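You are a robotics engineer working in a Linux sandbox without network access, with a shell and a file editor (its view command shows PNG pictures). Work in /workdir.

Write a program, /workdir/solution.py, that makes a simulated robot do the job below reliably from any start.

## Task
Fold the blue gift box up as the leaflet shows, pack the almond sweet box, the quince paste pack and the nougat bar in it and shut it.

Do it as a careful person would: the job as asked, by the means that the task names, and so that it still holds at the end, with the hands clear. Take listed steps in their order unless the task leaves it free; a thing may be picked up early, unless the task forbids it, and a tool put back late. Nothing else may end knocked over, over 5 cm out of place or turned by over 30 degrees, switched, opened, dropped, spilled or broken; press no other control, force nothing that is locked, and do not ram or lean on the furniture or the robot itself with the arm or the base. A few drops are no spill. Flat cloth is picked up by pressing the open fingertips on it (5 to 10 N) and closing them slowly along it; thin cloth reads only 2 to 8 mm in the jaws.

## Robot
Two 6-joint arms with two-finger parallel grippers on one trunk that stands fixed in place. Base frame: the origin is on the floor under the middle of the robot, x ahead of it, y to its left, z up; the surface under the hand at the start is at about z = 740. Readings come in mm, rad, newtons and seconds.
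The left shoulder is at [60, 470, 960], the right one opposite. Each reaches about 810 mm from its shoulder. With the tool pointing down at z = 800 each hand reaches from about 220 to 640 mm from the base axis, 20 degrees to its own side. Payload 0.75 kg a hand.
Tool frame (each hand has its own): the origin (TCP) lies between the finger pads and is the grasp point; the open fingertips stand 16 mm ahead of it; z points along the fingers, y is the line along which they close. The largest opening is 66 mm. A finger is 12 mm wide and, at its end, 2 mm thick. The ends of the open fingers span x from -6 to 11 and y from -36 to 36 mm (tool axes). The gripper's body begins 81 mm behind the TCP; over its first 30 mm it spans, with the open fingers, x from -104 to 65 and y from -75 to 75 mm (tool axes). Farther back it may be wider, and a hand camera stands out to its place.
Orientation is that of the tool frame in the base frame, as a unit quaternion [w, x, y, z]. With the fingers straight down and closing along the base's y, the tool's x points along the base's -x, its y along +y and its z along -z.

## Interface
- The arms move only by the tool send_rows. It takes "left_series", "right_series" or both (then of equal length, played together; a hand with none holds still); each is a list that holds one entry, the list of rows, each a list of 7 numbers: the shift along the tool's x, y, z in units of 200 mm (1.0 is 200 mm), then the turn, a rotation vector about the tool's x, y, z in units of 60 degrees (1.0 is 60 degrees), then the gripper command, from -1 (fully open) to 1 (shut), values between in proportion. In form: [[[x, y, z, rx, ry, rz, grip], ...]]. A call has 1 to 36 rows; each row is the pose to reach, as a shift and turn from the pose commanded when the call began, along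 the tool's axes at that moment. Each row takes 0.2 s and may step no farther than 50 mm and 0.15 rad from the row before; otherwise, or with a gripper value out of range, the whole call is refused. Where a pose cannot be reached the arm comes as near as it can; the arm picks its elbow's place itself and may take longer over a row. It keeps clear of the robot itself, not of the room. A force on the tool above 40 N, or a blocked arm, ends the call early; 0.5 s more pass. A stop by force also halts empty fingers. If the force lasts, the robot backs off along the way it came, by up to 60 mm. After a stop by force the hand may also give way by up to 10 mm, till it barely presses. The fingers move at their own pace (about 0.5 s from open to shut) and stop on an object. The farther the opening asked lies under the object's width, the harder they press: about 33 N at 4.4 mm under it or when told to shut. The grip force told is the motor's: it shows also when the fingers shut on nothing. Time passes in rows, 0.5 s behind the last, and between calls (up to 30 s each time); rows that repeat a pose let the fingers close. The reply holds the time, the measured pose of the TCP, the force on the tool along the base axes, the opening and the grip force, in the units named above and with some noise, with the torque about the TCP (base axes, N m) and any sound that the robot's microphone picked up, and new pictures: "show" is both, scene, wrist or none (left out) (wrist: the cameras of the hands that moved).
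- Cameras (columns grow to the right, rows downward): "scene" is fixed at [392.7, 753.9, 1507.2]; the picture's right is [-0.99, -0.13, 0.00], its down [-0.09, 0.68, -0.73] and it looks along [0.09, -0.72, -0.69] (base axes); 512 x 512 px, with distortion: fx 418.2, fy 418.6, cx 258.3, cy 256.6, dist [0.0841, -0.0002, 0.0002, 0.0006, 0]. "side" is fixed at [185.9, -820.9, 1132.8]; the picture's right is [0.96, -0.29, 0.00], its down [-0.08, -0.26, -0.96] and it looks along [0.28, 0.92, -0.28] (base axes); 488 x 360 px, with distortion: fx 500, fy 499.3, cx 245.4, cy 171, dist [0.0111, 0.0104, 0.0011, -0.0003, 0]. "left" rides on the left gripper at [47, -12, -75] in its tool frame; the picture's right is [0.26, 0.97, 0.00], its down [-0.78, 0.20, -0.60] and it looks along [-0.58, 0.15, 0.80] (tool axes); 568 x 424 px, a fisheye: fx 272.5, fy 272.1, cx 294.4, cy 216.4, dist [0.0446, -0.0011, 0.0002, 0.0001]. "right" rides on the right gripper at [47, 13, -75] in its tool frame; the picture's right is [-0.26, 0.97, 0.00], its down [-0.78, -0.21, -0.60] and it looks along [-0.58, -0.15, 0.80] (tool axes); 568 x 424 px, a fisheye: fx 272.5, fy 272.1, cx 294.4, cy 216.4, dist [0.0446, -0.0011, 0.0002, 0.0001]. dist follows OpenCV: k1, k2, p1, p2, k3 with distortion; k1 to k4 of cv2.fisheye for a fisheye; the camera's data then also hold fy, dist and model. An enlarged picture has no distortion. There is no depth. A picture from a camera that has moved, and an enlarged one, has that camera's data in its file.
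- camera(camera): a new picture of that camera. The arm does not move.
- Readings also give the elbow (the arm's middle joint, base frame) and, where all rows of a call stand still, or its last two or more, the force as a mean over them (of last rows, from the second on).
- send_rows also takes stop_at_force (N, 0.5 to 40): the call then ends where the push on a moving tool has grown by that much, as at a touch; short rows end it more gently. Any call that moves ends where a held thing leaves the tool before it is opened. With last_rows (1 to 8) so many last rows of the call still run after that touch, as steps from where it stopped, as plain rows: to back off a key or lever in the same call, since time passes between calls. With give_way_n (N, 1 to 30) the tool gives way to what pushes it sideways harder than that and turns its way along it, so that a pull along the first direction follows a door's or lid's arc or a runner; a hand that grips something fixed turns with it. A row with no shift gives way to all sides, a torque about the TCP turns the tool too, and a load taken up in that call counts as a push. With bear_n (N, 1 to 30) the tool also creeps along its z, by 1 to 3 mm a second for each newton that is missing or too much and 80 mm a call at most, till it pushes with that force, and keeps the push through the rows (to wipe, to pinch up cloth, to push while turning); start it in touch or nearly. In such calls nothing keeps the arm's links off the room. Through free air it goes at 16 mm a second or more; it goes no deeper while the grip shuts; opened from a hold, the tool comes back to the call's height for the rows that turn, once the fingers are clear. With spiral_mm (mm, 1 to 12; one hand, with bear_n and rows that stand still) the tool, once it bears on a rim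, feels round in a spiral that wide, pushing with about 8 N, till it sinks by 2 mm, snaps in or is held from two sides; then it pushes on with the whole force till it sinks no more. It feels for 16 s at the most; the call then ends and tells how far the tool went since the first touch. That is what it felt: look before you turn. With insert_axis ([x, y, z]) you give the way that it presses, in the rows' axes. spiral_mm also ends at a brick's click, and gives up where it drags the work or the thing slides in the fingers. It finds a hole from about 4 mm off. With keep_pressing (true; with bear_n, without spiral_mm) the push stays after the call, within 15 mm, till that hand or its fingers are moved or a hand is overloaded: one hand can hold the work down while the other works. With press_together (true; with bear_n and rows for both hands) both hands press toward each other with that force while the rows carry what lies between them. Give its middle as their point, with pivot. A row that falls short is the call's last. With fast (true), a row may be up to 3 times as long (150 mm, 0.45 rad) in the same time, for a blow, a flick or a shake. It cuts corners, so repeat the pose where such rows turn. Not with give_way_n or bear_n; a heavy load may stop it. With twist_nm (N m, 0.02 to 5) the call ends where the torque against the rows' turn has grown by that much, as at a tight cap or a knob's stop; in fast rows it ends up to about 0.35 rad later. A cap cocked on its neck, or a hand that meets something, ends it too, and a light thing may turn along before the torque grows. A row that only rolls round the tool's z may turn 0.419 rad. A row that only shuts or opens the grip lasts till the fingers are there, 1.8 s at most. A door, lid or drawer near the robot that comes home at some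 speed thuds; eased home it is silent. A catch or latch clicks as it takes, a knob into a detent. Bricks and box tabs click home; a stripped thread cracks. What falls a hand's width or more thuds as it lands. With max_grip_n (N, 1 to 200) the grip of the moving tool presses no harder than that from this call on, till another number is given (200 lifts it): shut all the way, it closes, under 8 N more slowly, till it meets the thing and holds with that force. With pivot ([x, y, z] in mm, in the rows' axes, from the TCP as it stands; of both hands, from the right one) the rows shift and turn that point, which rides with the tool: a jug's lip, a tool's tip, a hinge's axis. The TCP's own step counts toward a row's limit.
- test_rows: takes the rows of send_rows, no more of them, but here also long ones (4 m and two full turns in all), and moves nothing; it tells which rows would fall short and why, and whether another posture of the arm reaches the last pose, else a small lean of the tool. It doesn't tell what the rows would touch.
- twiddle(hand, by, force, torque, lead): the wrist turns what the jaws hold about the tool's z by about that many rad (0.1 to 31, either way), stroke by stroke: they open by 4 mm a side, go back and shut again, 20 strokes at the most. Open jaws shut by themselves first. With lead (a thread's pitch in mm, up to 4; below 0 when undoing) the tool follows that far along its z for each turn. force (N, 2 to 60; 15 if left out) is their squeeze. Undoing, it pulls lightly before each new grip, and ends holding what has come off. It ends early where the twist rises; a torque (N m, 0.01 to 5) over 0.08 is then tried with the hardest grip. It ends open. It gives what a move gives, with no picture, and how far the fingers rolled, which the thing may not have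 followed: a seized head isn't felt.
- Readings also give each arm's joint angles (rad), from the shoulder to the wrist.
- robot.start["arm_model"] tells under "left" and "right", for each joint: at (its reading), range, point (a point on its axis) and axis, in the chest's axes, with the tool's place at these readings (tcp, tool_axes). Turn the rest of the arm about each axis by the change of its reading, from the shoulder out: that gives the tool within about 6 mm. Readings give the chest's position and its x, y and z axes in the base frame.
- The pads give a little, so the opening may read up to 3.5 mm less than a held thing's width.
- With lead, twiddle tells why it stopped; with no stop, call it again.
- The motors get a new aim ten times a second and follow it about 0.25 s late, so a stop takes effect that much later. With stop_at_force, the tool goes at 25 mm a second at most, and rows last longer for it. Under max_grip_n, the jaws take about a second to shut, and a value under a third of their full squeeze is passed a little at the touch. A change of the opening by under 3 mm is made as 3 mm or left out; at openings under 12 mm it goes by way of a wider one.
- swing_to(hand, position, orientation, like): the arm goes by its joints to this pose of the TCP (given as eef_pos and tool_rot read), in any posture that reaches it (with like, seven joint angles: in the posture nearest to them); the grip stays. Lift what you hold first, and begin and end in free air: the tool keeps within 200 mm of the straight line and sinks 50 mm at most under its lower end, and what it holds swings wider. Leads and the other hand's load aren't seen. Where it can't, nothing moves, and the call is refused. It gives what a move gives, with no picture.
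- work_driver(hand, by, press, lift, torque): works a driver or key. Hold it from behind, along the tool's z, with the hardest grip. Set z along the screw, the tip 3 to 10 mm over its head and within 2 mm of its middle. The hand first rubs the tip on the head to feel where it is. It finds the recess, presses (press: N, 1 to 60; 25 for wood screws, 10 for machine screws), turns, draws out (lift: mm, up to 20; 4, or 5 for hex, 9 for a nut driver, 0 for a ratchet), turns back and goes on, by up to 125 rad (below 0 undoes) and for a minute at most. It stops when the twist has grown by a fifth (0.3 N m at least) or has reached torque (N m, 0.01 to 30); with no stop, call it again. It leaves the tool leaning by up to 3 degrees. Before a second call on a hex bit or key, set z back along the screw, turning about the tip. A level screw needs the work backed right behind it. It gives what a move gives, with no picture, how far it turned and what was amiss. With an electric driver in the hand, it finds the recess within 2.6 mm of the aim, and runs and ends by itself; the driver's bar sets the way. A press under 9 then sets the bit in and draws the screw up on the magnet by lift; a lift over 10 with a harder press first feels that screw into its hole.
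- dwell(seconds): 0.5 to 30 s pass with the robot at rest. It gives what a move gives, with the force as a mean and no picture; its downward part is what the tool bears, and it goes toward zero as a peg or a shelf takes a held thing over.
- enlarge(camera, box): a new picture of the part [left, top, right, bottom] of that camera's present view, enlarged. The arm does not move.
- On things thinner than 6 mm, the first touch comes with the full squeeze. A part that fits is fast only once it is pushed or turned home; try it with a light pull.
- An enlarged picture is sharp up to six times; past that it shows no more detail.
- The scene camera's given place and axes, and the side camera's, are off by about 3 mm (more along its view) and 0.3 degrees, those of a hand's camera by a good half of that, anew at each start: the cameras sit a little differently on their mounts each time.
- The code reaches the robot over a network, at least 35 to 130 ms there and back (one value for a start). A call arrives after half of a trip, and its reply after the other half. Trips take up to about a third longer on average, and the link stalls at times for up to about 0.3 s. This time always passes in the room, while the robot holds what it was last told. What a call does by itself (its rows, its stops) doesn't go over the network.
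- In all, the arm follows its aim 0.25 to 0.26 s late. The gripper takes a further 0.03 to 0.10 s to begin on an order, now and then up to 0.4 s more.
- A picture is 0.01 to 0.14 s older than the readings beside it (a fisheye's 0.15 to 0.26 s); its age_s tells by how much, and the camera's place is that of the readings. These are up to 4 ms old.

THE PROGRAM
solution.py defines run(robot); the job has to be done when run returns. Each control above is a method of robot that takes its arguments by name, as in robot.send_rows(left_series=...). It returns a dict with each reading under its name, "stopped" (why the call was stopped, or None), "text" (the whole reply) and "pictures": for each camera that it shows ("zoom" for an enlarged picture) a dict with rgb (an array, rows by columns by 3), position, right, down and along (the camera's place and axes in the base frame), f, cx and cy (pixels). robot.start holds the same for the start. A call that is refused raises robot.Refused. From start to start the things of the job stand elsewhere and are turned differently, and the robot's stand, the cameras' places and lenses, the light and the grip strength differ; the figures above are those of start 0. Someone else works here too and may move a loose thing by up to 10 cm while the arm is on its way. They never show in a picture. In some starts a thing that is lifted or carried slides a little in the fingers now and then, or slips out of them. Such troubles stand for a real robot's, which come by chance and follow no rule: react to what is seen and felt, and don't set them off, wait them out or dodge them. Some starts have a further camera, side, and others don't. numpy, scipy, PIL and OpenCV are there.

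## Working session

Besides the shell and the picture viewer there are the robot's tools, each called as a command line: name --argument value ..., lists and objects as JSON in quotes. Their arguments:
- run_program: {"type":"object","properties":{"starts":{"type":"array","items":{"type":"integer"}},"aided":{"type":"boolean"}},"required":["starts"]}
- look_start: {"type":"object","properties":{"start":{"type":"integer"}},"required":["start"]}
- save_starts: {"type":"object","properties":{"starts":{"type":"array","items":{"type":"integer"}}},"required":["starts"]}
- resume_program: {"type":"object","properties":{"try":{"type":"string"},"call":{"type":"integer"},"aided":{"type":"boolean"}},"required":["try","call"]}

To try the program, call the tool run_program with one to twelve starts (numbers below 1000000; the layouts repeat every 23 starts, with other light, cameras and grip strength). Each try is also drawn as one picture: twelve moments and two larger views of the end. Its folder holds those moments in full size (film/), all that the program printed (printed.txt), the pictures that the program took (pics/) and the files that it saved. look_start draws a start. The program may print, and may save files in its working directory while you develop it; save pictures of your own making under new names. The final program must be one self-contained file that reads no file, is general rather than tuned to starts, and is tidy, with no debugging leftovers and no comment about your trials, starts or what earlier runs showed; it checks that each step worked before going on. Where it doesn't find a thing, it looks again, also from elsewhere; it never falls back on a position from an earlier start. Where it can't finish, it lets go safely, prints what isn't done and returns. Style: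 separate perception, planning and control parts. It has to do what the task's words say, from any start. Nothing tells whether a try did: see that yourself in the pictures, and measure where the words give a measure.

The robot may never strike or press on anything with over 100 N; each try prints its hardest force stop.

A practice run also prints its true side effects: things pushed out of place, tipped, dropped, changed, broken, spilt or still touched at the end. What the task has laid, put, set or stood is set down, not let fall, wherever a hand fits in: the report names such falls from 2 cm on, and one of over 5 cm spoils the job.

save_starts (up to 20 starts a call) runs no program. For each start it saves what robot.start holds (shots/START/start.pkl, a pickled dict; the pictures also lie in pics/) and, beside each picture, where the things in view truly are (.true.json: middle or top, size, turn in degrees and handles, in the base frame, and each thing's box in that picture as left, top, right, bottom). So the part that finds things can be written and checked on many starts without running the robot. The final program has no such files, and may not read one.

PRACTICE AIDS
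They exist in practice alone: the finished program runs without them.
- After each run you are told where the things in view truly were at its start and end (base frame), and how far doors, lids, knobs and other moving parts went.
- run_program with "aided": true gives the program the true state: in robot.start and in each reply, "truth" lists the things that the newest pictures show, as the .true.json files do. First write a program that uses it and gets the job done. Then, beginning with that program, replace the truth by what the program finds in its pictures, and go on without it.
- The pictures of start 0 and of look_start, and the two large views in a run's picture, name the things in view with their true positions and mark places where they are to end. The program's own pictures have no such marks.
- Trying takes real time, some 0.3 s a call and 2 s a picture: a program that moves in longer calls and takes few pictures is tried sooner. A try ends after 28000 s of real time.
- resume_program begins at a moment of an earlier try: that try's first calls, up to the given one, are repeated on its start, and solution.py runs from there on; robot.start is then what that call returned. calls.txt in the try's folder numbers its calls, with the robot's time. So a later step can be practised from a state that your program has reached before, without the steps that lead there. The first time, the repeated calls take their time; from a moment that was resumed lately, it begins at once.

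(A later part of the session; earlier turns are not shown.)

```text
truly, parts that move: blue gift box back wall turns from 90 (shut) to 0 (open) degrees: -0 at the start, -0.1 to 161.7 on the way, 91.1 at the end; blue gift box front wall turns from 90 (shut) to 0 (open) degrees: 0 at the start, 0 to 156 on the way, 89.3 at the end; blue gift box right outer wall turns from 90 (shut) to 0 (open) degrees: -0 at the start, -0.2 to 91.2 on the way, 89.6 at the end; blue gift box left outer wall turns from 90 (shut) to 0 (open) degrees: -0 at the start, -0.1 to 90.4 on the way, 89.6 at the end; blue gift box right back ear turns from 90 (shut) to 0 (open) degrees: 0 at the start, -76 to 148.2 on the way, 89.5 at the end; blue gift box left back ear turns from 90 (shut) to 0 (open) degrees: 0 at the start, -76 to 140.9 on the way, 89.5 at the end; blue gift box right front ear turns from 90 (shut) to 0 (open) degrees: -0 at the start, -62.2 to 146.5 on the way, 89.5 at the end; blue gift box right wall top turns from 90 (shut) to 0 (open) degrees: 0 at the start, -1.8 to 94.9 on the way, 91.7 at the end
stage 8 ["Trying to fold the panel 'front': the right hand does not bear on the blank"]

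start 20: the program ran to its end; ended at 1487 s after 697 calls; force stops 0; side effects: none; picture: runs/075_start20/film.png
truly, at the start (base frame, mm): blue gift box middle [385.0, 37.0, 741.0], turned -26.0 degrees; almond sweet box middle [477.0, -306.0, 761.0], turned -105.0 degrees; blue gift box inside top [387.0, 41.0, 743.0], turned -26.0 degrees; quince paste pack middle [394.0, -280.0, 761.0], turned -114.0 degrees; nougat bar middle [318.0, -255.0, 762.0], turned -104.0 degrees; blue gift box left outer wall middle [278.0, 90.0, 741.0], turned to -0.0 degrees (shut 90.0, open 0.0); sweets board middle [399.0, -281.0, 746.0], turned -108.0 degrees; blue gift box back wall middle [424.0, 117.0, 741.0], turned to -0.0 degrees (shut 90.0, open 0.0); blue gift box left back ear middle [325.0, 164.0, 741.0], turned to 0.0 degrees (shut 90.0, open 0.0); blue gift box left wall top middle [246.0, 106.0, 741.0], turned to -0.0 degrees (shut 90.0, open 0.0); blue gift box front wall middle [347.0, -41.0, 741.0], turned to 0.0 degrees (shut 90.0, open 0.0); blue gift box left front ear middle [248.0, 8.0, 741.0], turned to -0.0 degrees (shut 90.0, open 0.0); blue gift box left inner wall middle [216.0, 121.0, 741.0], turned to -0.0 degrees (shut 90.0, open 0.0); blue gift box right outer wall middle [493.0, -16.0, 741.0], turned to -0.0 degrees (shut 90.0, open 0.0); blue gift box left lid wing middle [373.0, 238.0, 741.0], turned to 0.0 degrees (shut 90.0, open 0.0); blue gift box lid middle [462.0, 194.0, 741.0], turned to -0.0 degrees (shut 90.0, open 0.0)
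truly, at the end (base frame, mm): blue gift box middle [331.0, 110.0, 741.0], turned -39.0 degrees; almond sweet box middle [363.0, 91.0, 752.0], turned 51.0 degrees; blue gift box inside top [334.0, 114.0, 743.0], turned -39.0 degrees; quince paste pack middle [299.0, 138.0, 752.0], turned 52.0 degrees; nougat bar middle [318.0, -255.0, 762.0], turned -104.0 degrees; blue gift box left lid wing middle [306.0, 239.0, 852.0], turned to 0.2 degrees (shut 90.0, open 0.0); blue gift box tuck flap middle [407.0, 205.0, 926.0], turned to 10.8 degrees (shut 90.0, open 0.0); blue gift box lid middle [384.0, 176.0, 852.0], turned to -29.3 degrees (shut 90.0, open 0.0); sweets board middle [399.0, -281.0, 746.0], turned -108.0 degrees; blue gift box left wall top middle [265.0, 164.0, 804.0], turned to 93.2 degrees (shut 90.0, open 0.0); blue gift box left back ear middle [285.0, 189.0, 772.0], turned to 89.5 degrees (shut 90.0, open 0.0); blue gift box left outer wall middle [262.0, 166.0, 773.0], turned to 89.6 degrees (shut 90.0, open 0.0); blue gift box left inner wall middle [268.0, 161.0, 773.0], turned to 86.2 degrees (shut 90.0, open 0.0); blue gift box back wall middle [367.0, 155.0, 773.0], turned to 89.4 degrees (shut 90.0, open 0.0); blue gift box left front ear middle [245.0, 139.0, 772.0], turned to 89.5 degrees (shut 90.0, open 0.0); blue gift box right lid wing middle [462.0, 114.0, 853.0], turned to 0.1 degrees (shut 90.0, open 0.0)
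truly, parts that move: blue gift box left outer wall turns from 90 (shut) to 0 (open) degrees: -0 at the start, -0.1 to 90.4 on the way, 89.6 at the end; blue gift box back wall turns from 90 (shut) to 0 (open) degrees: -0 at the start, -0.7 to 161.4 on the way, 89.4 at the end; blue gift box left back ear turns from 90 (shut) to 0 (open) degrees: 0 at the start, -74.9 to 146.2 on the way, 89.5 at the end; blue gift box left wall top turns from 90 (shut) to 0 (open) degrees: -0 at the start, -1.8 to 98 on the way, 93.2 at the end; blue gift box front wall turns from 90 (shut) to 0 (open) degrees: 0 at the start, 0 to 158.7 on the way, 90.3 at the end; blue gift box left front ear turns from 90 (shut) to 0 (open) degrees: -0 at the start, -70.7 to 150.9 on the way, 89.5 at the end; blue gift box left inner wall turns from 90 (shut) to 0 (open) degrees: -0 at the start, -0.1 to 110 on the way, 86.2 at the end; blue gift box right outer wall turns from 90 (shut) to 0 (open) degrees: -0 at the start, -0.1 to 92.4 on the way, 89.6 at the end
stage 5 ['Trying to pack the nougat bar: the nougat bar has been moved', 'TROUBLE could not pack the nougat bar']

start 2: the program ran to its end; ended at 1671 s after 772 calls; force stops 0; side effects: none; picture: runs/075_start2/film.png
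truly, at the start (base frame, mm): blue gift box middle [387.0, 148.0, 741.0], turned -126.0 degrees; almond sweet box middle [348.0, -175.0, 761.0], turned 18.0 degrees; blue gift box inside top [390.0, 146.0, 743.0], turned -126.0 degrees; quince paste pack middle [371.0, -259.0, 761.0], turned 9.0 degrees; nougat bar middle [392.0, -336.0, 762.0], turned 19.0 degrees; sweets board middle [370.0, -254.0, 746.0], turned 15.0 degrees; blue gift box right lid wing middle [471.0, -35.0, 741.0], turned to 0.0 degrees (shut 90.0, open 0.0); blue gift box right back ear middle [393.0, 8.0, 741.0], turned to 0.0 degrees (shut 90.0, open 0.0); blue gift box right front ear middle [252.0, 109.0, 741.0], turned to -0.0 degrees (shut 90.0, open 0.0); blue gift box right inner wall middle [277.0, -6.0, 741.0], turned to 0.0 degrees (shut 90.0, open 0.0); blue gift box right outer wall middle [317.0, 50.0, 741.0], turned to -0.0 degrees (shut 90.0, open 0.0); blue gift box right wall top middle [297.0, 22.0, 741.0], turned to 0.0 degrees (shut 90.0, open 0.0); blue gift box front wall middle [315.0, 199.0, 741.0], turned to 0.0 degrees (shut 90.0, open 0.0); blue gift box back wall middle [458.0, 97.0, 741.0], turned to -0.0 degrees (shut 90.0, open 0.0); blue gift box lid middle [529.0, 47.0, 741.0], turned to -0.0 degrees (shut 90.0, open 0.0); blue gift box tuck flap middle [596.0, -1.0, 741.0], turned to -0.0 degrees (shut 90.0, open 0.0)
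truly, at the end (base frame, mm): blue gift box middle [330.0, 115.0, 741.0], turned -105.0 degrees; almond sweet box middle [329.0, 74.0, 752.0], turned 167.0 degrees; blue gift box inside top [334.0, 114.0, 743.0], turned -105.0 degrees; quince paste pack middle [349.0, 154.0, 752.0], turned 165.0 degrees; nougat bar middle [338.0, 116.0, 753.0], turned 165.0 degrees; blue gift box left wall top middle [352.0, 197.0, 804.0], turned to 92.7 degrees (shut 90.0, open 0.0); blue gift box left front ear middle [321.0, 206.0, 772.0], turned to 89.5 degrees (shut 90.0, open 0.0); sweets board middle [370.0, -254.0, 746.0], turned 15.0 degrees; blue gift box left outer wall middle [353.0, 201.0, 773.0], turned to 89.6 degrees (shut 90.0, open 0.0); blue gift box left lid wing middle [351.0, 188.0, 779.0], turned to 92.5 degrees (shut 90.0, open 0.0); blue gift box left inner wall middle [351.0, 194.0, 773.0], turned to 86.7 degrees (shut 90.0, open 0.0); blue gift box left back ear middle [382.0, 189.0, 771.0], turned to 89.5 degrees (shut 90.0, open 0.0); blue gift box lid middle [330.0, 115.0, 802.0], turned to 91.2 degrees (shut 90.0, open 0.0); blue gift box front wall middle [275.0, 130.0, 773.0], turned to 89.2 degrees (shut 90.0, open 0.0); blue gift box tuck flap middle [278.0, 129.0, 772.0], turned to 88.3 degrees (shut 90.0, open 0.0); blue gift box back wall middle [384.0, 101.0, 773.0], turned to 91.2 degrees (shut 90.0, open 0.0)
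truly, parts that move: blue gift box right lid wing turns from 90 (shut) to 0 (open) degrees: 0 at the start, -0.2 to 158.4 on the way, 94.3 at the end; blue gift box right back ear turns from 90 (shut) to 0 (open) degrees: 0 at the start, -76.2 to 149.8 on the way, 89.5 at the end; blue gift box right front ear turns from 90 (shut) to 0 (open) degrees: -0 at the start, -54.3 to 145 on the way, 89.5 at the end; blue gift box right inner wall turns from 90 (shut) to 0 (open) degrees: 0 at the start, 0 to 109.7 on the way, 88.1 at the end; blue gift box right outer wall turns from 90 (shut) to 0 (open) degrees: -0 at the start, -0.1 to 91.1 on the way, 89.6 at the end; blue gift box right wall top turns from 90 (shut) to 0 (open) degrees: 0 at the start, -1.7 to 94.9 on the way, 91.3 at the end; blue gift box front wall turns from 90 (shut) to 0 (open) degrees: 0 at the start, 0 to 153.7 on the way, 89.2 at the end; blue gift box back wall turns from 90 (shut) to 0 (open) degrees: -0 at the start, -0.1 to 161.7 on the way, 91.2 at the end
stage 8 []

start 18: the program ran to its end; ended at 1765 s after 785 calls; force stops 1, the hardest at 40 N; side effects: none; picture: runs/075_start18/film.png
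truly, at the start (base frame, mm): blue gift box middle [346.0, 144.0, 741.0], turned -87.0 degrees; almond sweet box middle [467.0, -165.0, 761.0], turned 55.0 degrees; blue gift box inside top [350.0, 144.0, 743.0], turned -87.0 degrees; quince paste pack middle [535.0, -219.0, 761.0], turned 46.0 degrees; nougat bar middle [598.0, -268.0, 762.0], turned 56.0 degrees; blue gift box right outer wall middle [351.0, 24.0, 741.0], turned to -0.0 degrees (shut 90.0, open 0.0); blue gift box front wall middle [258.0, 140.0, 741.0], turned to 0.0 degrees (shut 90.0, open 0.0); blue gift box right front ear middle [264.0, 30.0, 741.0], turned to -0.0 degrees (shut 90.0, open 0.0); blue gift box back wall middle [434.0, 148.0, 741.0], turned to -0.0 degrees (shut 90.0, open 0.0); blue gift box right wall top middle [353.0, -10.0, 741.0], turned to 0.0 degrees (shut 90.0, open 0.0); blue gift box right back ear middle [437.0, 38.0, 741.0], turned to 0.0 degrees (shut 90.0, open 0.0); sweets board middle [531.0, -216.0, 746.0], turned 52.0 degrees; blue gift box right inner wall middle [354.0, -45.0, 741.0], turned to 0.0 degrees (shut 90.0, open 0.0); blue gift box left outer wall middle [340.0, 264.0, 741.0], turned to -0.0 degrees (shut 90.0, open 0.0); blue gift box left front ear middle [254.0, 250.0, 741.0], turned to -0.0 degrees (shut 90.0, open 0.0); blue gift box left back ear middle [427.0, 258.0, 741.0], turned to 0.0 degrees (shut 90.0, open 0.0)
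truly, at the end (base frame, mm): blue gift box middle [327.0, 111.0, 741.0], turned -101.0 degrees; almond sweet box middle [323.0, 72.0, 752.0], turned -10.0 degrees; blue gift box inside top [331.0, 110.0, 743.0], turned -101.0 degrees; quince paste pack middle [336.0, 152.0, 752.0], turned -10.0 degrees; nougat bar middle [331.0, 112.0, 753.0], turned -11.0 degrees; blue gift box left wall top middle [343.0, 194.0, 804.0], turned to 92.5 degrees (shut 90.0, open 0.0); blue gift box left front ear middle [311.0, 200.0, 772.0], turned to 89.5 degrees (shut 90.0, open 0.0); blue gift box left outer wall middle [343.0, 198.0, 773.0], turned to 89.6 degrees (shut 90.0, open 0.0); blue gift box left lid wing middle [342.0, 184.0, 779.0], turned to 94.7 degrees (shut 90.0, open 0.0); blue gift box left inner wall middle [342.0, 191.0, 773.0], turned to 86.9 degrees (shut 90.0, open 0.0); blue gift box left back ear middle [373.0, 189.0, 771.0], turned to 89.5 degrees (shut 90.0, open 0.0); blue gift box lid middle [327.0, 110.0, 802.0], turned to 91.2 degrees (shut 90.0, open 0.0); blue gift box front wall middle [271.0, 121.0, 773.0], turned to 89.3 degrees (shut 90.0, open 0.0); blue gift box tuck flap middle [274.0, 120.0, 772.0], turned to 88.4 degrees (shut 90.0, open 0.0); blue gift box back wall middle [382.0, 100.0, 773.0], turned to 91.1 degrees (shut 90.0, open 0.0); sweets board middle [531.0, -216.0, 746.0], turned 52.0 degrees
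truly, parts that move: blue gift box right outer wall turns from 90 (shut) to 0 (open) degrees: -0 at the start, -0.2 to 91.6 on the way, 89.6 at the end; blue gift box front wall turns from 90 (shut) to 0 (open) degrees: 0 at the start, 0 to 155.6 on the way, 89.3 at the end; blue gift box right front ear turns from 90 (shut) to 0 (open) degrees: -0 at the start, -60.7 to 142.3 on the way, 89.5 at the end; blue gift box back wall turns from 90 (shut) to 0 (open) degrees: -0 at the start, -0.7 to 160.9 on the way, 91.1 at the end; blue gift box right wall top turns from 90 (shut) to 0 (open) degrees: 0 at the start, -1.7 to 94.3 on the way, 91.1 at the end; blue gift box right back ear turns from 90 (shut) to 0 (open) degrees: 0 at the start, -73.4 to 150.2 on the way, 89.5 at the end; blue gift box right inner wall turns from 90 (shut) to 0 (open) degrees: 0 at the start, 0 to 110.4 on the way, 88.3 at the end; blue gift box left outer wall turns from 90 (shut) to 0 (open) degrees: -0 at the start, -0.1 to 90.4 on the way, 89.6 at the end
stage 8 ["Trying to fold the panel 'front': stopped in row 21 (right hand): the force on t"]

start 19: the program ran to its end; ended at 1678 s after 750 calls; force stops 0; side effects: none; picture: runs/075_start19/film.png
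truly, at the start (base frame, mm): blue gift box middle [354.0, 156.0, 741.0], turned -83.0 degrees; almond sweet box middle [466.0, -239.0, 761.0], turned -103.0 degrees; blue gift box inside top [358.0, 157.0, 743.0], turned -83.0 degrees; quince paste pack middle [382.0, -215.0, 761.0], turned -112.0 degrees; nougat bar middle [305.0, -193.0, 762.0], turned -102.0 degrees; blue gift box front wall middle [267.0, 145.0, 741.0], turned to 0.0 degrees (shut 90.0, open 0.0); blue gift box right front ear middle [282.0, 36.0, 741.0], turned to -0.0 degrees (shut 90.0, open 0.0); sweets board middle [387.0, -216.0, 746.0], turned -106.0 degrees; blue gift box right outer wall middle [369.0, 37.0, 741.0], turned to -0.0 degrees (shut 90.0, open 0.0); blue gift box right inner wall middle [377.0, -31.0, 741.0], turned to 0.0 degrees (shut 90.0, open 0.0); blue gift box right wall top middle [373.0, 3.0, 741.0], turned to 0.0 degrees (shut 90.0, open 0.0); blue gift box left front ear middle [255.0, 255.0, 741.0], turned to -0.0 degrees (shut 90.0, open 0.0); blue gift box back wall middle [442.0, 167.0, 741.0], turned to -0.0 degrees (shut 90.0, open 0.0); blue gift box right back ear middle [454.0, 58.0, 741.0], turned to 0.0 degrees (shut 90.0, open 0.0); blue gift box left outer wall middle [339.0, 275.0, 741.0], turned to -0.0 degrees (shut 90.0, open 0.0); blue gift box left wall top middle [335.0, 310.0, 741.0], turned to 0.0 degrees (shut 90.0, open 0.0)
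truly, at the end (base frame, mm): blue gift box middle [330.0, 107.0, 741.0], turned -105.0 degrees; almond sweet box middle [322.0, 73.0, 752.0], turned -15.0 degrees; blue gift box inside top [333.0, 106.0, 743.0], turned -105.0 degrees; quince paste pack middle [342.0, 147.0, 752.0], turned -15.0 degrees; nougat bar middle [335.0, 109.0, 753.0], turned -15.0 degrees; blue gift box left wall top middle [352.0, 189.0, 804.0], turned to 93.2 degrees (shut 90.0, open 0.0); blue gift box left front ear middle [321.0, 198.0, 772.0], turned to 89.5 degrees (shut 90.0, open 0.0); blue gift box left outer wall middle [353.0, 193.0, 773.0], turned to 89.6 degrees (shut 90.0, open 0.0); blue gift box left lid wing middle [350.0, 181.0, 779.0], turned to 91.7 degrees (shut 90.0, open 0.0); blue gift box left inner wall middle [351.0, 186.0, 773.0], turned to 86.2 degrees (shut 90.0, open 0.0); blue gift box left back ear middle [381.0, 181.0, 771.0], turned to 89.5 degrees (shut 90.0, open 0.0); sweets board middle [387.0, -216.0, 746.0], turned -106.0 degrees; blue gift box lid middle [330.0, 107.0, 802.0], turned to 91.2 degrees (shut 90.0, open 0.0); blue gift box front wall middle [275.0, 122.0, 773.0], turned to 89.2 degrees (shut 90.0, open 0.0); blue gift box tuck flap middle [278.0, 121.0, 772.0], turned to 88.4 degrees (shut 90.0, open 0.0); blue gift box back wall middle [384.0, 93.0, 773.0], turned to 91.2 degrees (shut 90.0, open 0.0)
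truly, parts that move: blue gift box front wall turns from 90 (shut) to 0 (open) degrees: 0 at the start, 0 to 157.7 on the way, 89.2 at the end; blue gift box right front ear turns from 90 (shut) to 0 (open) degrees: -0 at the start, -67.4 to 140.7 on the way, 89.5 at the end; blue gift box right outer wall turns from 90 (shut) to 0 (open) degrees: -0 at the start, -0.1 to 90.3 on the way, 89.6 at the end; blue gift box right inner wall turns from 90 (shut) to 0 (open) degrees: 0 at the start, 0 to 111.5 on the way, 89.4 at the end; blue gift box right wall top turns from 90 (shut) to 0 (open) degrees: 0 at the start, -1.9 to 94.9 on the way, 90 at the end; blue gift box left front ear turns from 90 (shut) to 0 (open) degrees: -0 at the start, -67.4 to 143.5 on the way, 89.5 at the end; blue gift box back wall turns from 90 (shut) to 0 (open) degrees: -0 at the start, -0.7 to 161.6 on the way, 91.2 at the end; blue gift box right back ear turns from 90 (shut) to 0 (open) degrees: 0 at the start, -75.8 to 150.3 on the way, 89.5 at the end
stage 8 []

start 21: the program ran to its end; ended at 1799 s after 814 calls; force stops 0; side effects: none; picture: runs/075_start21/film.png
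truly, at the start (base frame, mm): blue gift box middle [316.0, 220.0, 741.0], turned -122.0 degrees; almond sweet box middle [503.0, -137.0, 761.0], turned -74.0 degrees; blue gift box inside top [320.0, 218.0, 743.0], turned -122.0 degrees; quince paste pack middle [418.0, -156.0, 761.0], turned -83.0 degrees; nougat bar middle [340.0, -174.0, 762.0], turned -73.0 degrees; blue gift box back wall middle [391.0, 174.0, 741.0], turned to -0.0 degrees (shut 90.0, open 0.0); blue gift box left back ear middle [448.0, 269.0, 741.0], turned to 0.0 degrees (shut 90.0, open 0.0); blue gift box left outer wall middle [379.0, 323.0, 741.0], turned to -0.0 degrees (shut 90.0, open 0.0); blue gift box lid middle [465.0, 129.0, 741.0], turned to -0.0 degrees (shut 90.0, open 0.0); blue gift box left lid wing middle [518.0, 214.0, 741.0], turned to 0.0 degrees (shut 90.0, open 0.0); sweets board middle [423.0, -155.0, 746.0], turned -77.0 degrees; blue gift box left wall top middle [398.0, 352.0, 741.0], turned to 0.0 degrees (shut 90.0, open 0.0); blue gift box right back ear middle [332.0, 81.0, 741.0], turned to 0.0 degrees (shut 90.0, open 0.0); blue gift box front wall middle [242.0, 267.0, 741.0], turned to 0.0 degrees (shut 90.0, open 0.0); blue gift box left inner wall middle [416.0, 381.0, 741.0], turned to 0.0 degrees (shut 90.0, open 0.0); blue gift box left front ear middle [300.0, 360.0, 741.0], turned to -0.0 degrees (shut 90.0, open 0.0)
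truly, at the end (base frame, mm): blue gift box middle [331.0, 115.0, 741.0], turned -102.0 degrees; almond sweet box middle [324.0, 72.0, 752.0], turned -12.0 degrees; blue gift box inside top [335.0, 114.0, 743.0], turned -102.0 degrees; quince paste pack middle [344.0, 160.0, 752.0], turned -12.0 degrees; nougat bar middle [336.0, 117.0, 753.0], turned -11.0 degrees; blue gift box left wall top middle [348.0, 198.0, 804.0], turned to 93.0 degrees (shut 90.0, open 0.0); blue gift box left front ear middle [317.0, 205.0, 772.0], turned to 89.5 degrees (shut 90.0, open 0.0); blue gift box left outer wall middle [349.0, 202.0, 773.0], turned to 89.6 degrees (shut 90.0, open 0.0); blue gift box left lid wing middle [347.0, 189.0, 779.0], turned to 94.0 degrees (shut 90.0, open 0.0); blue gift box left inner wall middle [348.0, 195.0, 773.0], turned to 86.4 degrees (shut 90.0, open 0.0); blue gift box left back ear middle [379.0, 192.0, 771.0], turned to 89.5 degrees (shut 90.0, open 0.0); blue gift box lid middle [332.0, 115.0, 803.0], turned to 90.9 degrees (shut 90.0, open 0.0); blue gift box front wall middle [276.0, 126.0, 773.0], turned to 89.4 degrees (shut 90.0, open 0.0); blue gift box tuck flap middle [279.0, 126.0, 773.0], turned to 88.7 degrees (shut 90.0, open 0.0); sweets board middle [423.0, -155.0, 746.0], turned -77.0 degrees; blue gift box back wall middle [386.0, 104.0, 773.0], turned to 91.0 degrees (shut 90.0, open 0.0)
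truly, parts that move: blue gift box back wall turns from 90 (shut) to 0 (open) degrees: -0 at the start, -0.1 to 162 on the way, 91 at the end; blue gift box left back ear turns from 90 (shut) to 0 (open) degrees: 0 at the start, -77.2 to 137.7 on the way, 89.5 at the end; blue gift box left outer wall turns from 90 (shut) to 0 (open) degrees: -0 at the start, -0.1 to 90.4 on the way, 89.6 at the end; blue gift box lid turns from 90 (shut) to 0 (open) degrees: -0 at the start, -58.1 to 91.5 on the way, 90.9 at the end; blue gift box left lid wing turns from 90 (shut) to 0 (open) degrees: 0 at the start, -1.1 to 157.7 on the way, 94 at the end; blue gift box left wall top turns from 90 (shut) to 0 (open) degrees: 0 at the start, -1.3 to 98.1 on the way, 93 at the end; blue gift box right back ear turns from 90 (shut) to 0 (open) degrees: 0 at the start, -77.2 to 150.3 on the way, 89.5 at the end; blue gift box front wall turns from 90 (shut) to 0 (open) degrees: 0 at the start, 0 to 153.6 on the way, 89.4 at the end
stage 8 ["Trying to fold the panel 'left inner': send_rows was refused: row 6 steps farthe", "Trying to fold the panel 'left inner': send_rows was refused: row 4 steps farthe"]

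start 23: the program ran to its end; ended at 1606 s after 726 calls; force stops 0; side effects: none; picture: runs/075_start23/film.png
truly, at the start (base frame, mm): blue gift box middle [377.0, 130.0, 741.0], turned -90.0 degrees; almond sweet box middle [588.0, -241.0, 761.0], turned -126.0 degrees; blue gift box inside top [381.0, 130.0, 743.0], turned -90.0 degrees; quince paste pack middle [520.0, -187.0, 761.0], turned -135.0 degrees; nougat bar middle [457.0, -137.0, 762.0], turned -125.0 degrees; blue gift box front wall middle [289.0, 129.0, 741.0], turned to 0.0 degrees (shut 90.0, open 0.0); blue gift box left front ear middle [289.0, 239.0, 741.0], turned to -0.0 degrees (shut 90.0, open 0.0); blue gift box left outer wall middle [376.0, 250.0, 741.0], turned to -0.0 degrees (shut 90.0, open 0.0); blue gift box right front ear middle [291.0, 19.0, 741.0], turned to -0.0 degrees (shut 90.0, open 0.0); blue gift box back wall middle [465.0, 131.0, 741.0], turned to -0.0 degrees (shut 90.0, open 0.0); blue gift box right inner wall middle [378.0, -59.0, 741.0], turned to 0.0 degrees (shut 90.0, open 0.0); blue gift box right outer wall middle [378.0, 10.0, 741.0], turned to -0.0 degrees (shut 90.0, open 0.0); blue gift box left wall top middle [375.0, 285.0, 741.0], turned to 0.0 degrees (shut 90.0, open 0.0); sweets board middle [524.0, -190.0, 746.0], turned -129.0 degrees; blue gift box left back ear middle [462.0, 241.0, 741.0], turned to 0.0 degrees (shut 90.0, open 0.0); blue gift box right wall top middle [378.0, -25.0, 741.0], turned to 0.0 degrees (shut 90.0, open 0.0)
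truly, at the end (base frame, mm): blue gift box middle [335.0, 106.0, 741.0], turned -102.0 degrees; almond sweet box middle [332.0, 69.0, 752.0], turned 168.0 degrees; blue gift box inside top [339.0, 105.0, 743.0], turned -102.0 degrees; quince paste pack middle [351.0, 150.0, 752.0], turned 170.0 degrees; nougat bar middle [339.0, 107.0, 753.0], turned 168.0 degrees; blue gift box left wall top middle [353.0, 189.0, 804.0], turned to 93.0 degrees (shut 90.0, open 0.0); blue gift box left front ear middle [322.0, 196.0, 772.0], turned to 89.5 degrees (shut 90.0, open 0.0); blue gift box left outer wall middle [354.0, 192.0, 773.0], turned to 89.6 degrees (shut 90.0, open 0.0); blue gift box left lid wing middle [352.0, 181.0, 779.0], turned to 89.1 degrees (shut 90.0, open 0.0); blue gift box left inner wall middle [352.0, 185.0, 773.0], turned to 86.3 degrees (shut 90.0, open 0.0); blue gift box left back ear middle [383.0, 182.0, 771.0], turned to 89.5 degrees (shut 90.0, open 0.0); blue gift box lid middle [335.0, 106.0, 802.0], turned to 91.2 degrees (shut 90.0, open 0.0); blue gift box front wall middle [279.0, 118.0, 773.0], turned to 89.2 degrees (shut 90.0, open 0.0); blue gift box tuck flap middle [282.0, 118.0, 772.0], turned to 88.4 degrees (shut 90.0, open 0.0); blue gift box back wall middle [389.0, 94.0, 773.0], turned to 91.2 degrees (shut 90.0, open 0.0); sweets board middle [524.0, -190.0, 746.0], turned -129.0 degrees
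truly, parts that move: blue gift box front wall turns from 90 (shut) to 0 (open) degrees: 0 at the start, 0 to 159.8 on the way, 89.2 at the end; blue gift box left front ear turns from 90 (shut) to 0 (open) degrees: -0 at the start, -74.2 to 153.2 on the way, 89.5 at the end; blue gift box left outer wall turns from 90 (shut) to 0 (open) degrees: -0 at the start, -0.1 to 90.4 on the way, 89.6 at the end; blue gift box right front ear turns from 90 (shut) to 0 (open) degrees: -0 at the start, -74.2 to 145 on the way, 89.5 at the end; blue gift box back wall turns from 90 (shut) to 0 (open) degrees: -0 at the start, -1.9 to 161.7 on the way, 91.2 at the end; blue gift box right inner wall turns from 90 (shut) to 0 (open) degrees: 0 at the start, 0 to 109.4 on the way, 87.9 at the end; blue gift box right outer wall turns from 90 (shut) to 0 (open) degrees: -0 at the start, -0.2 to 90.3 on the way, 89.6 at the end; blue gift box left wall top turns from 90 (shut) to 0 (open) degrees: 0 at the start, -2.7 to 98.2 on the way, 93 at the end
stage 8 []

start 24: the program ran to its end; ended at 1780 s after 787 calls; force stops 1, the hardest at 40 N; side effects: none; picture: runs/075_start24/film.png
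truly, at the start (base frame, mm): blue gift box middle [344.0, 244.0, 741.0], turned -80.0 degrees; almond sweet box middle [403.0, -191.0, 761.0], turned 134.0 degrees; blue gift box inside top [348.0, 245.0, 743.0], turned -80.0 degrees; quince paste pack middle [469.0, -134.0, 761.0], turned 125.0 degrees; nougat bar middle [529.0, -81.0, 762.0], turned 135.0 degrees; blue gift box right inner wall middle [376.0, 58.0, 741.0], turned to 0.0 degrees (shut 90.0, open 0.0); sweets board middle [465.0, -137.0, 746.0], turned 131.0 degrees; blue gift box right wall top middle [370.0, 91.0, 741.0], turned to 0.0 degrees (shut 90.0, open 0.0); blue gift box right outer wall middle [364.0, 126.0, 741.0], turned to -0.0 degrees (shut 90.0, open 0.0); blue gift box back wall middle [431.0, 259.0, 741.0], turned to -0.0 degrees (shut 90.0, open 0.0); blue gift box right front ear middle [277.0, 121.0, 741.0], turned to -0.0 degrees (shut 90.0, open 0.0); blue gift box front wall middle [258.0, 229.0, 741.0], turned to 0.0 degrees (shut 90.0, open 0.0); blue gift box right back ear middle [448.0, 150.0, 741.0], turned to 0.0 degrees (shut 90.0, open 0.0); blue gift box left outer wall middle [324.0, 362.0, 741.0], turned to -0.0 degrees (shut 90.0, open 0.0); blue gift box left back ear middle [411.0, 367.0, 741.0], turned to 0.0 degrees (shut 90.0, open 0.0); blue gift box lid middle [516.0, 273.0, 741.0], turned to -0.0 degrees (shut 90.0, open 0.0)
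truly, at the end (base frame, mm): blue gift box middle [332.0, 109.0, 741.0], turned -102.0 degrees; almond sweet box middle [332.0, 68.0, 752.0], turned -13.0 degrees; blue gift box inside top [336.0, 108.0, 743.0], turned -102.0 degrees; quince paste pack middle [346.0, 151.0, 752.0], turned -13.0 degrees; nougat bar middle [340.0, 112.0, 753.0], turned 167.0 degrees; blue gift box left wall top middle [350.0, 192.0, 804.0], turned to 92.5 degrees (shut 90.0, open 0.0); blue gift box left front ear middle [319.0, 199.0, 772.0], turned to 89.5 degrees (shut 90.0, open 0.0); blue gift box left outer wall middle [350.0, 195.0, 773.0], turned to 89.6 degrees (shut 90.0, open 0.0); blue gift box left lid wing middle [349.0, 183.0, 779.0], turned to 92.5 degrees (shut 90.0, open 0.0); blue gift box left inner wall middle [349.0, 188.0, 773.0], turned to 86.9 degrees (shut 90.0, open 0.0); blue gift box left back ear middle [380.0, 186.0, 771.0], turned to 89.5 degrees (shut 90.0, open 0.0); blue gift box lid middle [332.0, 109.0, 802.0], turned to 91.3 degrees (shut 90.0, open 0.0); blue gift box front wall middle [276.0, 121.0, 773.0], turned to 89.3 degrees (shut 90.0, open 0.0); blue gift box tuck flap middle [279.0, 120.0, 772.0], turned to 88.3 degrees (shut 90.0, open 0.0); blue gift box back wall middle [387.0, 97.0, 773.0], turned to 91.1 degrees (shut 90.0, open 0.0); sweets board middle [465.0, -137.0, 746.0], turned 131.0 degrees
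truly, parts that move: blue gift box right inner wall turns from 90 (shut) to 0 (open) degrees: 0 at the start, 0 to 110.3 on the way, 88.5 at the end; blue gift box right wall top turns from 90 (shut) to 0 (open) degrees: 0 at the start, -1.6 to 94.9 on the way, 90.8 at the end; blue gift box right outer wall turns from 90 (shut) to 0 (open) degrees: -0 at the start, -0.2 to 90.5 on the way, 89.6 at the end; blue gift box back wall turns from 90 (shut) to 0 (open) degrees: -0 at the start, -0.1 to 161.9 on the way, 91.1 at the end; blue gift box right front ear turns from 90 (shut) to 0 (open) degrees: -0 at the start, -70.1 to 143.8 on the way, 89.5 at the end; blue gift box front wall turns from 90 (shut) to 0 (open) degrees: 0 at the start, 0 to 158.5 on the way, 89.3 at the end; blue gift box right back ear turns from 90 (shut) to 0 (open) degrees: 0 at the start, -76.9 to 149.1 on the way, 89.5 at the end; blue gift box left outer wall turns from 90 (shut) to 0 (open) degrees: -0 at the start, -0.1 to 90.4 on the way, 89.6 at the end
stage 8 ["Trying to fold the panel 'front': the right hand does not bear on the blank"]

start 31: the program ran to its end; ended at 2002 s after 869 calls; force stops 0; side effects: none; picture: runs/075_start31/film.png
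truly, at the start (base frame, mm): blue gift box middle [290.0, 206.0, 741.0], turned -71.0 degrees; almond sweet box middle [416.0, -123.0, 761.0], turned -36.0 degrees; blue gift box inside top [293.0, 207.0, 743.0], turned -71.0 degrees; quince paste pack middle [362.0, -190.0, 761.0], turned -45.0 degrees; nougat bar middle [312.0, -253.0, 762.0], turned -35.0 degrees; blue gift box back wall middle [373.0, 234.0, 741.0], turned to -0.0 degrees (shut 90.0, open 0.0); sweets board middle [365.0, -187.0, 746.0], turned -39.0 degrees; blue gift box right back ear middle [407.0, 129.0, 741.0], turned to 0.0 degrees (shut 90.0, open 0.0); blue gift box right outer wall middle [328.0, 92.0, 741.0], turned to -0.0 degrees (shut 90.0, open 0.0); blue gift box right lid wing middle [487.0, 167.0, 741.0], turned to 0.0 degrees (shut 90.0, open 0.0); blue gift box lid middle [455.0, 262.0, 741.0], turned to -0.0 degrees (shut 90.0, open 0.0); blue gift box right wall top middle [339.0, 59.0, 741.0], turned to 0.0 degrees (shut 90.0, open 0.0); blue gift box right inner wall middle [350.0, 27.0, 741.0], turned to 0.0 degrees (shut 90.0, open 0.0); blue gift box left back ear middle [337.0, 338.0, 741.0], turned to 0.0 degrees (shut 90.0, open 0.0); blue gift box front wall middle [206.0, 178.0, 741.0], turned to 0.0 degrees (shut 90.0, open 0.0); blue gift box right front ear middle [242.0, 74.0, 741.0], turned to -0.0 degrees (shut 90.0, open 0.0)
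truly, at the end (base frame, mm): blue gift box middle [321.0, 115.0, 741.0], turned -102.0 degrees; almond sweet box middle [319.0, 76.0, 752.0], turned -13.0 degrees; blue gift box inside top [325.0, 114.0, 743.0], turned -102.0 degrees; quince paste pack middle [336.0, 156.0, 752.0], turned -12.0 degrees; nougat bar middle [330.0, 119.0, 753.0], turned 168.0 degrees; blue gift box left wall top middle [340.0, 198.0, 804.0], turned to 93.1 degrees (shut 90.0, open 0.0); blue gift box left front ear middle [308.0, 205.0, 772.0], turned to 89.5 degrees (shut 90.0, open 0.0); blue gift box left outer wall middle [340.0, 201.0, 773.0], turned to 89.6 degrees (shut 90.0, open 0.0); blue gift box left lid wing middle [338.0, 188.0, 779.0], turned to 94.1 degrees (shut 90.0, open 0.0); blue gift box left inner wall middle [339.0, 194.0, 773.0], turned to 86.3 degrees (shut 90.0, open 0.0); blue gift box left back ear middle [370.0, 191.0, 771.0], turned to 89.5 degrees (shut 90.0, open 0.0); sweets board middle [365.0, -187.0, 746.0], turned -39.0 degrees; blue gift box lid middle [322.0, 115.0, 802.0], turned to 91.1 degrees (shut 90.0, open 0.0); blue gift box front wall middle [266.0, 127.0, 773.0], turned to 89.2 degrees (shut 90.0, open 0.0); blue gift box tuck flap middle [269.0, 126.0, 772.0], turned to 88.6 degrees (shut 90.0, open 0.0); blue gift box back wall middle [376.0, 103.0, 773.0], turned to 91.2 degrees (shut 90.0, open 0.0)
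truly, parts that move: blue gift box back wall turns from 90 (shut) to 0 (open) degrees: -0 at the start, -0.6 to 161.5 on the way, 91.2 at the end; blue gift box right back ear turns from 90 (shut) to 0 (open) degrees: 0 at the start, -75.3 to 144.7 on the way, 89.5 at the end; blue gift box right outer wall turns from 90 (shut) to 0 (open) degrees: -0 at the start, -0.1 to 90.5 on the way, 89.6 at the end; blue gift box right lid wing turns from 90 (shut) to 0 (open) degrees: 0 at the start, -0.8 to 158.4 on the way, 92.8 at the end; blue gift box lid turns from 90 (shut) to 0 (open) degrees: -0 at the start, -57.5 to 91.2 on the way, 91.1 at the end; blue gift box right wall top turns from 90 (shut) to 0 (open) degrees: 0 at the start, -2.1 to 94.9 on the way, 90 at the end; blue gift box right inner wall turns from 90 (shut) to 0 (open) degrees: 0 at the start, 0 to 116.5 on the way, 89.4 at the end; blue gift box left back ear turns from 90 (shut) to 0 (open) degrees: 0 at the start, -75.3 to 141.2 on the way, 89.5 at the end
stage 8 []

start 28: the program ran to its end; ended at 1587 s after 750 calls; force stops 0; side effects: none; picture: runs/075_start28/film.png
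truly, at the start (base frame, mm): blue gift box middle [415.0, 146.0, 741.0], turned -77.0 degrees; almond sweet box middle [433.0, -162.0, 761.0], turned -2.0 degrees; blue gift box inside top [419.0, 147.0, 743.0], turned -77.0 degrees; quince paste pack middle [425.0, -249.0, 761.0], turned -11.0 degrees; nougat bar middle [418.0, -328.0, 762.0], turned -1.0 degrees; blue gift box front wall middle [330.0, 127.0, 741.0], turned to 0.0 degrees (shut 90.0, open 0.0); blue gift box right outer wall middle [441.0, 29.0, 741.0], turned to -0.0 degrees (shut 90.0, open 0.0); blue gift box back wall middle [501.0, 165.0, 741.0], turned to -0.0 degrees (shut 90.0, open 0.0); blue gift box right front ear middle [355.0, 20.0, 741.0], turned to -0.0 degrees (shut 90.0, open 0.0); blue gift box left outer wall middle [389.0, 263.0, 741.0], turned to -0.0 degrees (shut 90.0, open 0.0); blue gift box right wall top middle [449.0, -5.0, 741.0], turned to 0.0 degrees (shut 90.0, open 0.0); blue gift box left front ear middle [307.0, 235.0, 741.0], turned to -0.0 degrees (shut 90.0, open 0.0); blue gift box right back ear middle [524.0, 58.0, 741.0], turned to 0.0 degrees (shut 90.0, open 0.0); blue gift box left back ear middle [476.0, 272.0, 741.0], turned to 0.0 degrees (shut 90.0, open 0.0); blue gift box left wall top middle [381.0, 297.0, 741.0], turned to 0.0 degrees (shut 90.0, open 0.0); blue gift box right inner wall middle [456.0, -38.0, 741.0], turned to 0.0 degrees (shut 90.0, open 0.0)
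truly, at the end (base frame, mm): blue gift box middle [340.0, 105.0, 741.0], turned -104.0 degrees; almond sweet box middle [330.0, 65.0, 752.0], turned -14.0 degrees; blue gift box inside top [343.0, 104.0, 743.0], turned -104.0 degrees; quince paste pack middle [354.0, 147.0, 752.0], turned -14.0 degrees; nougat bar middle [341.0, 107.0, 753.0], turned 166.0 degrees; blue gift box left wall top middle [360.0, 188.0, 804.0], turned to 93.1 degrees (shut 90.0, open 0.0); blue gift box left front ear middle [329.0, 195.0, 772.0], turned to 89.5 degrees (shut 90.0, open 0.0); blue gift box left outer wall middle [361.0, 191.0, 773.0], turned to 89.6 degrees (shut 90.0, open 0.0); blue gift box left lid wing middle [359.0, 179.0, 779.0], turned to 92.4 degrees (shut 90.0, open 0.0); blue gift box left inner wall middle [359.0, 184.0, 773.0], turned to 86.2 degrees (shut 90.0, open 0.0); sweets board middle [426.0, -244.0, 746.0], turned -5.0 degrees; blue gift box left back ear middle [390.0, 181.0, 771.0], turned to 89.5 degrees (shut 90.0, open 0.0); blue gift box lid middle [340.0, 105.0, 802.0], turned to 91.2 degrees (shut 90.0, open 0.0); blue gift box front wall middle [284.0, 119.0, 773.0], turned to 89.2 degrees (shut 90.0, open 0.0); blue gift box tuck flap middle [287.0, 118.0, 772.0], turned to 88.4 degrees (shut 90.0, open 0.0); blue gift box back wall middle [394.0, 92.0, 773.0], turned to 91.2 degrees (shut 90.0, open 0.0)
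truly, parts that move: blue gift box front wall turns from 90 (shut) to 0 (open) degrees: 0 at the start, 0 to 155.8 on the way, 89.2 at the end; blue gift box right outer wall turns from 90 (shut) to 0 (open) degrees: -0 at the start, -0.2 to 90.6 on the way, 89.6 at the end; blue gift box back wall turns from 90 (shut) to 0 (open) degrees: -0 at the start, -0.1 to 161.4 on the way, 91.2 at the end; blue gift box right front ear turns from 90 (shut) to 0 (open) degrees: -0 at the start, -61.6 to 145 on the way, 89.5 at the end; blue gift box left outer wall turns from 90 (shut) to 0 (open) degrees: -0 at the start, -0.1 to 90.4 on the way, 89.6 at the end; blue gift box right wall top turns from 90 (shut) to 0 (open) degrees: 0 at the start, -1.1 to 94.3 on the way, 90.3 at the end; blue gift box left front ear turns from 90 (shut) to 0 (open) degrees: -0 at the start, -61.6 to 150.5 on the way, 89.5 at the end; blue gift box right back ear turns from 90 (shut) to 0 (open) degrees: 0 at the start, -75.2 to 146.5 on the way, 89.5 at the end
stage 8 []
```

```bash
cd /workdir; cat runs/075_start20/log.txt | tail -32 | cut -c1-200; for s in 11 22 24 18 21; do echo == $s; grep -B3 -A3 "Trying" runs/075_start$s/log.txt | cut -c1-260; done
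```

```text
#568 337,110,51 0.97  e(2 2 0) 
   lump 3381 [-2.2 39.6]
   far n 0.54
   item n 0.57 0.71
   item n 0.50 0.17
   item n 0.50 0.73
Trying to pack the nougat bar: the nougat bar has been moved
#594 337,109,51 0.97  e(2 1 0) 
   far n 0.52
   item n 0.58 0.71
   item n 0.50 0.17
   item n 0.50 0.73
Trying to pack the nougat bar: the nougat bar has been moved
#620 337,110,51 0.97  e(2 2 0) 
   far n 0.55
   item n 0.57 0.71
   item n 0.50 0.17
   item n 0.49 0.74
Trying to pack the nougat bar: the nougat bar has been moved
#646 336,110,51 0.97  e(2 2 0) 
   far n 0.55
   item n 0.57 0.71
   item n 0.50 0.20
   item n 0.48 0.73
Trying to pack the nougat bar: the nougat bar has been moved
#672 337,110,51 0.97  e(2 2 0) 
   far n 0.53
   item n 0.57 0.71
   item n 0.49 0.70
Trying to pack the nougat bar: the nougat bar has been moved
#693 337,110,51 0.97  e(2 2 0) 
TROUBLE could not pack the nougat bar
== 11
views 14 [3.1 1.9 1.8 2.4 2.  1.7 1.8 1.7 1.8 2.3 4.3 1.3 3.  2.8] [319.8 208.9] -15.1
#51 320,209,-15 0.98 G [3.  3.7 0.6] e(-0 0 -0) 
== 0 t=96
Trying to fold the panel 'left inner': send_rows was refused: row 4 steps farther than a row can; nothing moved
   ! 63 left hand out of reach, approached as far as the arm can: row 1 (row 1: the arm can't take
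#75 317,198,-13 0.99  e(0 -1 -1) 
#94 342,251,0 0.99  e(1 0 -0) 
#112 342,251,0 0.99  e(0 1 0) LI=21
#131 339,250,1 0.98  e(1 -0 -0) RI=22
#150 377,179,77 0.98  e(-1 -1 -0) 
Trying to fold the panel 'front': the right hand does not bear on the blank
#171 378,178,77 0.98  e(-1 -1 -0) 
Trying to fold the panel 'front': the right hand does not bear on the blank
#192 377,177,76 0.98  e(-0 -1 -0) 
#211 381,167,87 0.98  e(-1 -0 -0) 
#231 380,165,88 0.98  e(-0 -1 -0) front=20
== 22
#88 345,248,4 0.99  e(0 -0 -1) LI=22
#107 345,248,4 0.99  e(0 -0 -0) RI=21
#126 373,175,78 0.98  e(-1 0 -1) 
Trying to fold the panel 'front': the right hand does not bear on the blank
#147 370,173,77 0.98  e(-0 1 -0) 
#166 378,162,87 0.99  e(-1 -0 -1) 
#185 377,161,86 0.98  e(-0 0 -1) front=21
== 24
#89 344,253,1 0.98  e(-0 -0 0) LI=22
#107 342,253,1 0.98  e(0 -0 0) RI=20
#126 375,173,75 0.98  e(-0 -0 0) 
Trying to fold the panel 'front': the right hand does not bear on the blank
#147 374,172,74 0.98  e(-1 -1 -0) 
#166 376,164,86 0.98  e(-0 0 -0) 
#184 376,164,86 0.98  e(-1 -0 -0) front=21
== 18
#90 342,193,-2 0.99  e(-0 -1 0) LI=21
#108 341,192,-2 0.99  e(-1 -0 0) RI=22
   stop 119 row 21 (right hand): the force on the tool passed its limit at 4
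Trying to fold the panel 'front': stopped in row 21 (right hand): the force on the tool passed its limit at 40 N (the readings are from after the stop); the commanded pose is now the measured one
#132 371,152,71 0.98  e(-0 -1 0) 
#151 378,145,85 0.98  e(-0 -1 -0) 
#169 378,148,85 0.98  e(-1 0 0) front=4
== 21
views 12 [2.2 2.2 2.4 1.9 2.3 2.6 1.  1.6 1.5 1.9 2.  1.3] [314.1 218. ] -32.2
#51 314,218,-32 0.98 G [-1.8 -2.1 -0.2] e(0 -0 0) 
== 0 t=98
Trying to fold the panel 'left inner': send_rows was refused: row 6 steps farther than a row can; nothing moved
#75 305,191,-29 0.98  e(0 -1 0) 
Trying to fold the panel 'left inner': send_rows was refused: row 4 steps farther than a row can; nothing moved
#99 298,162,-27 0.98  e(-0 -1 0) 
#118 341,247,-3 0.99  e(0 -0 -0) 
#138 342,249,-3 0.99  e(-0 -0 -0) LI=22
```

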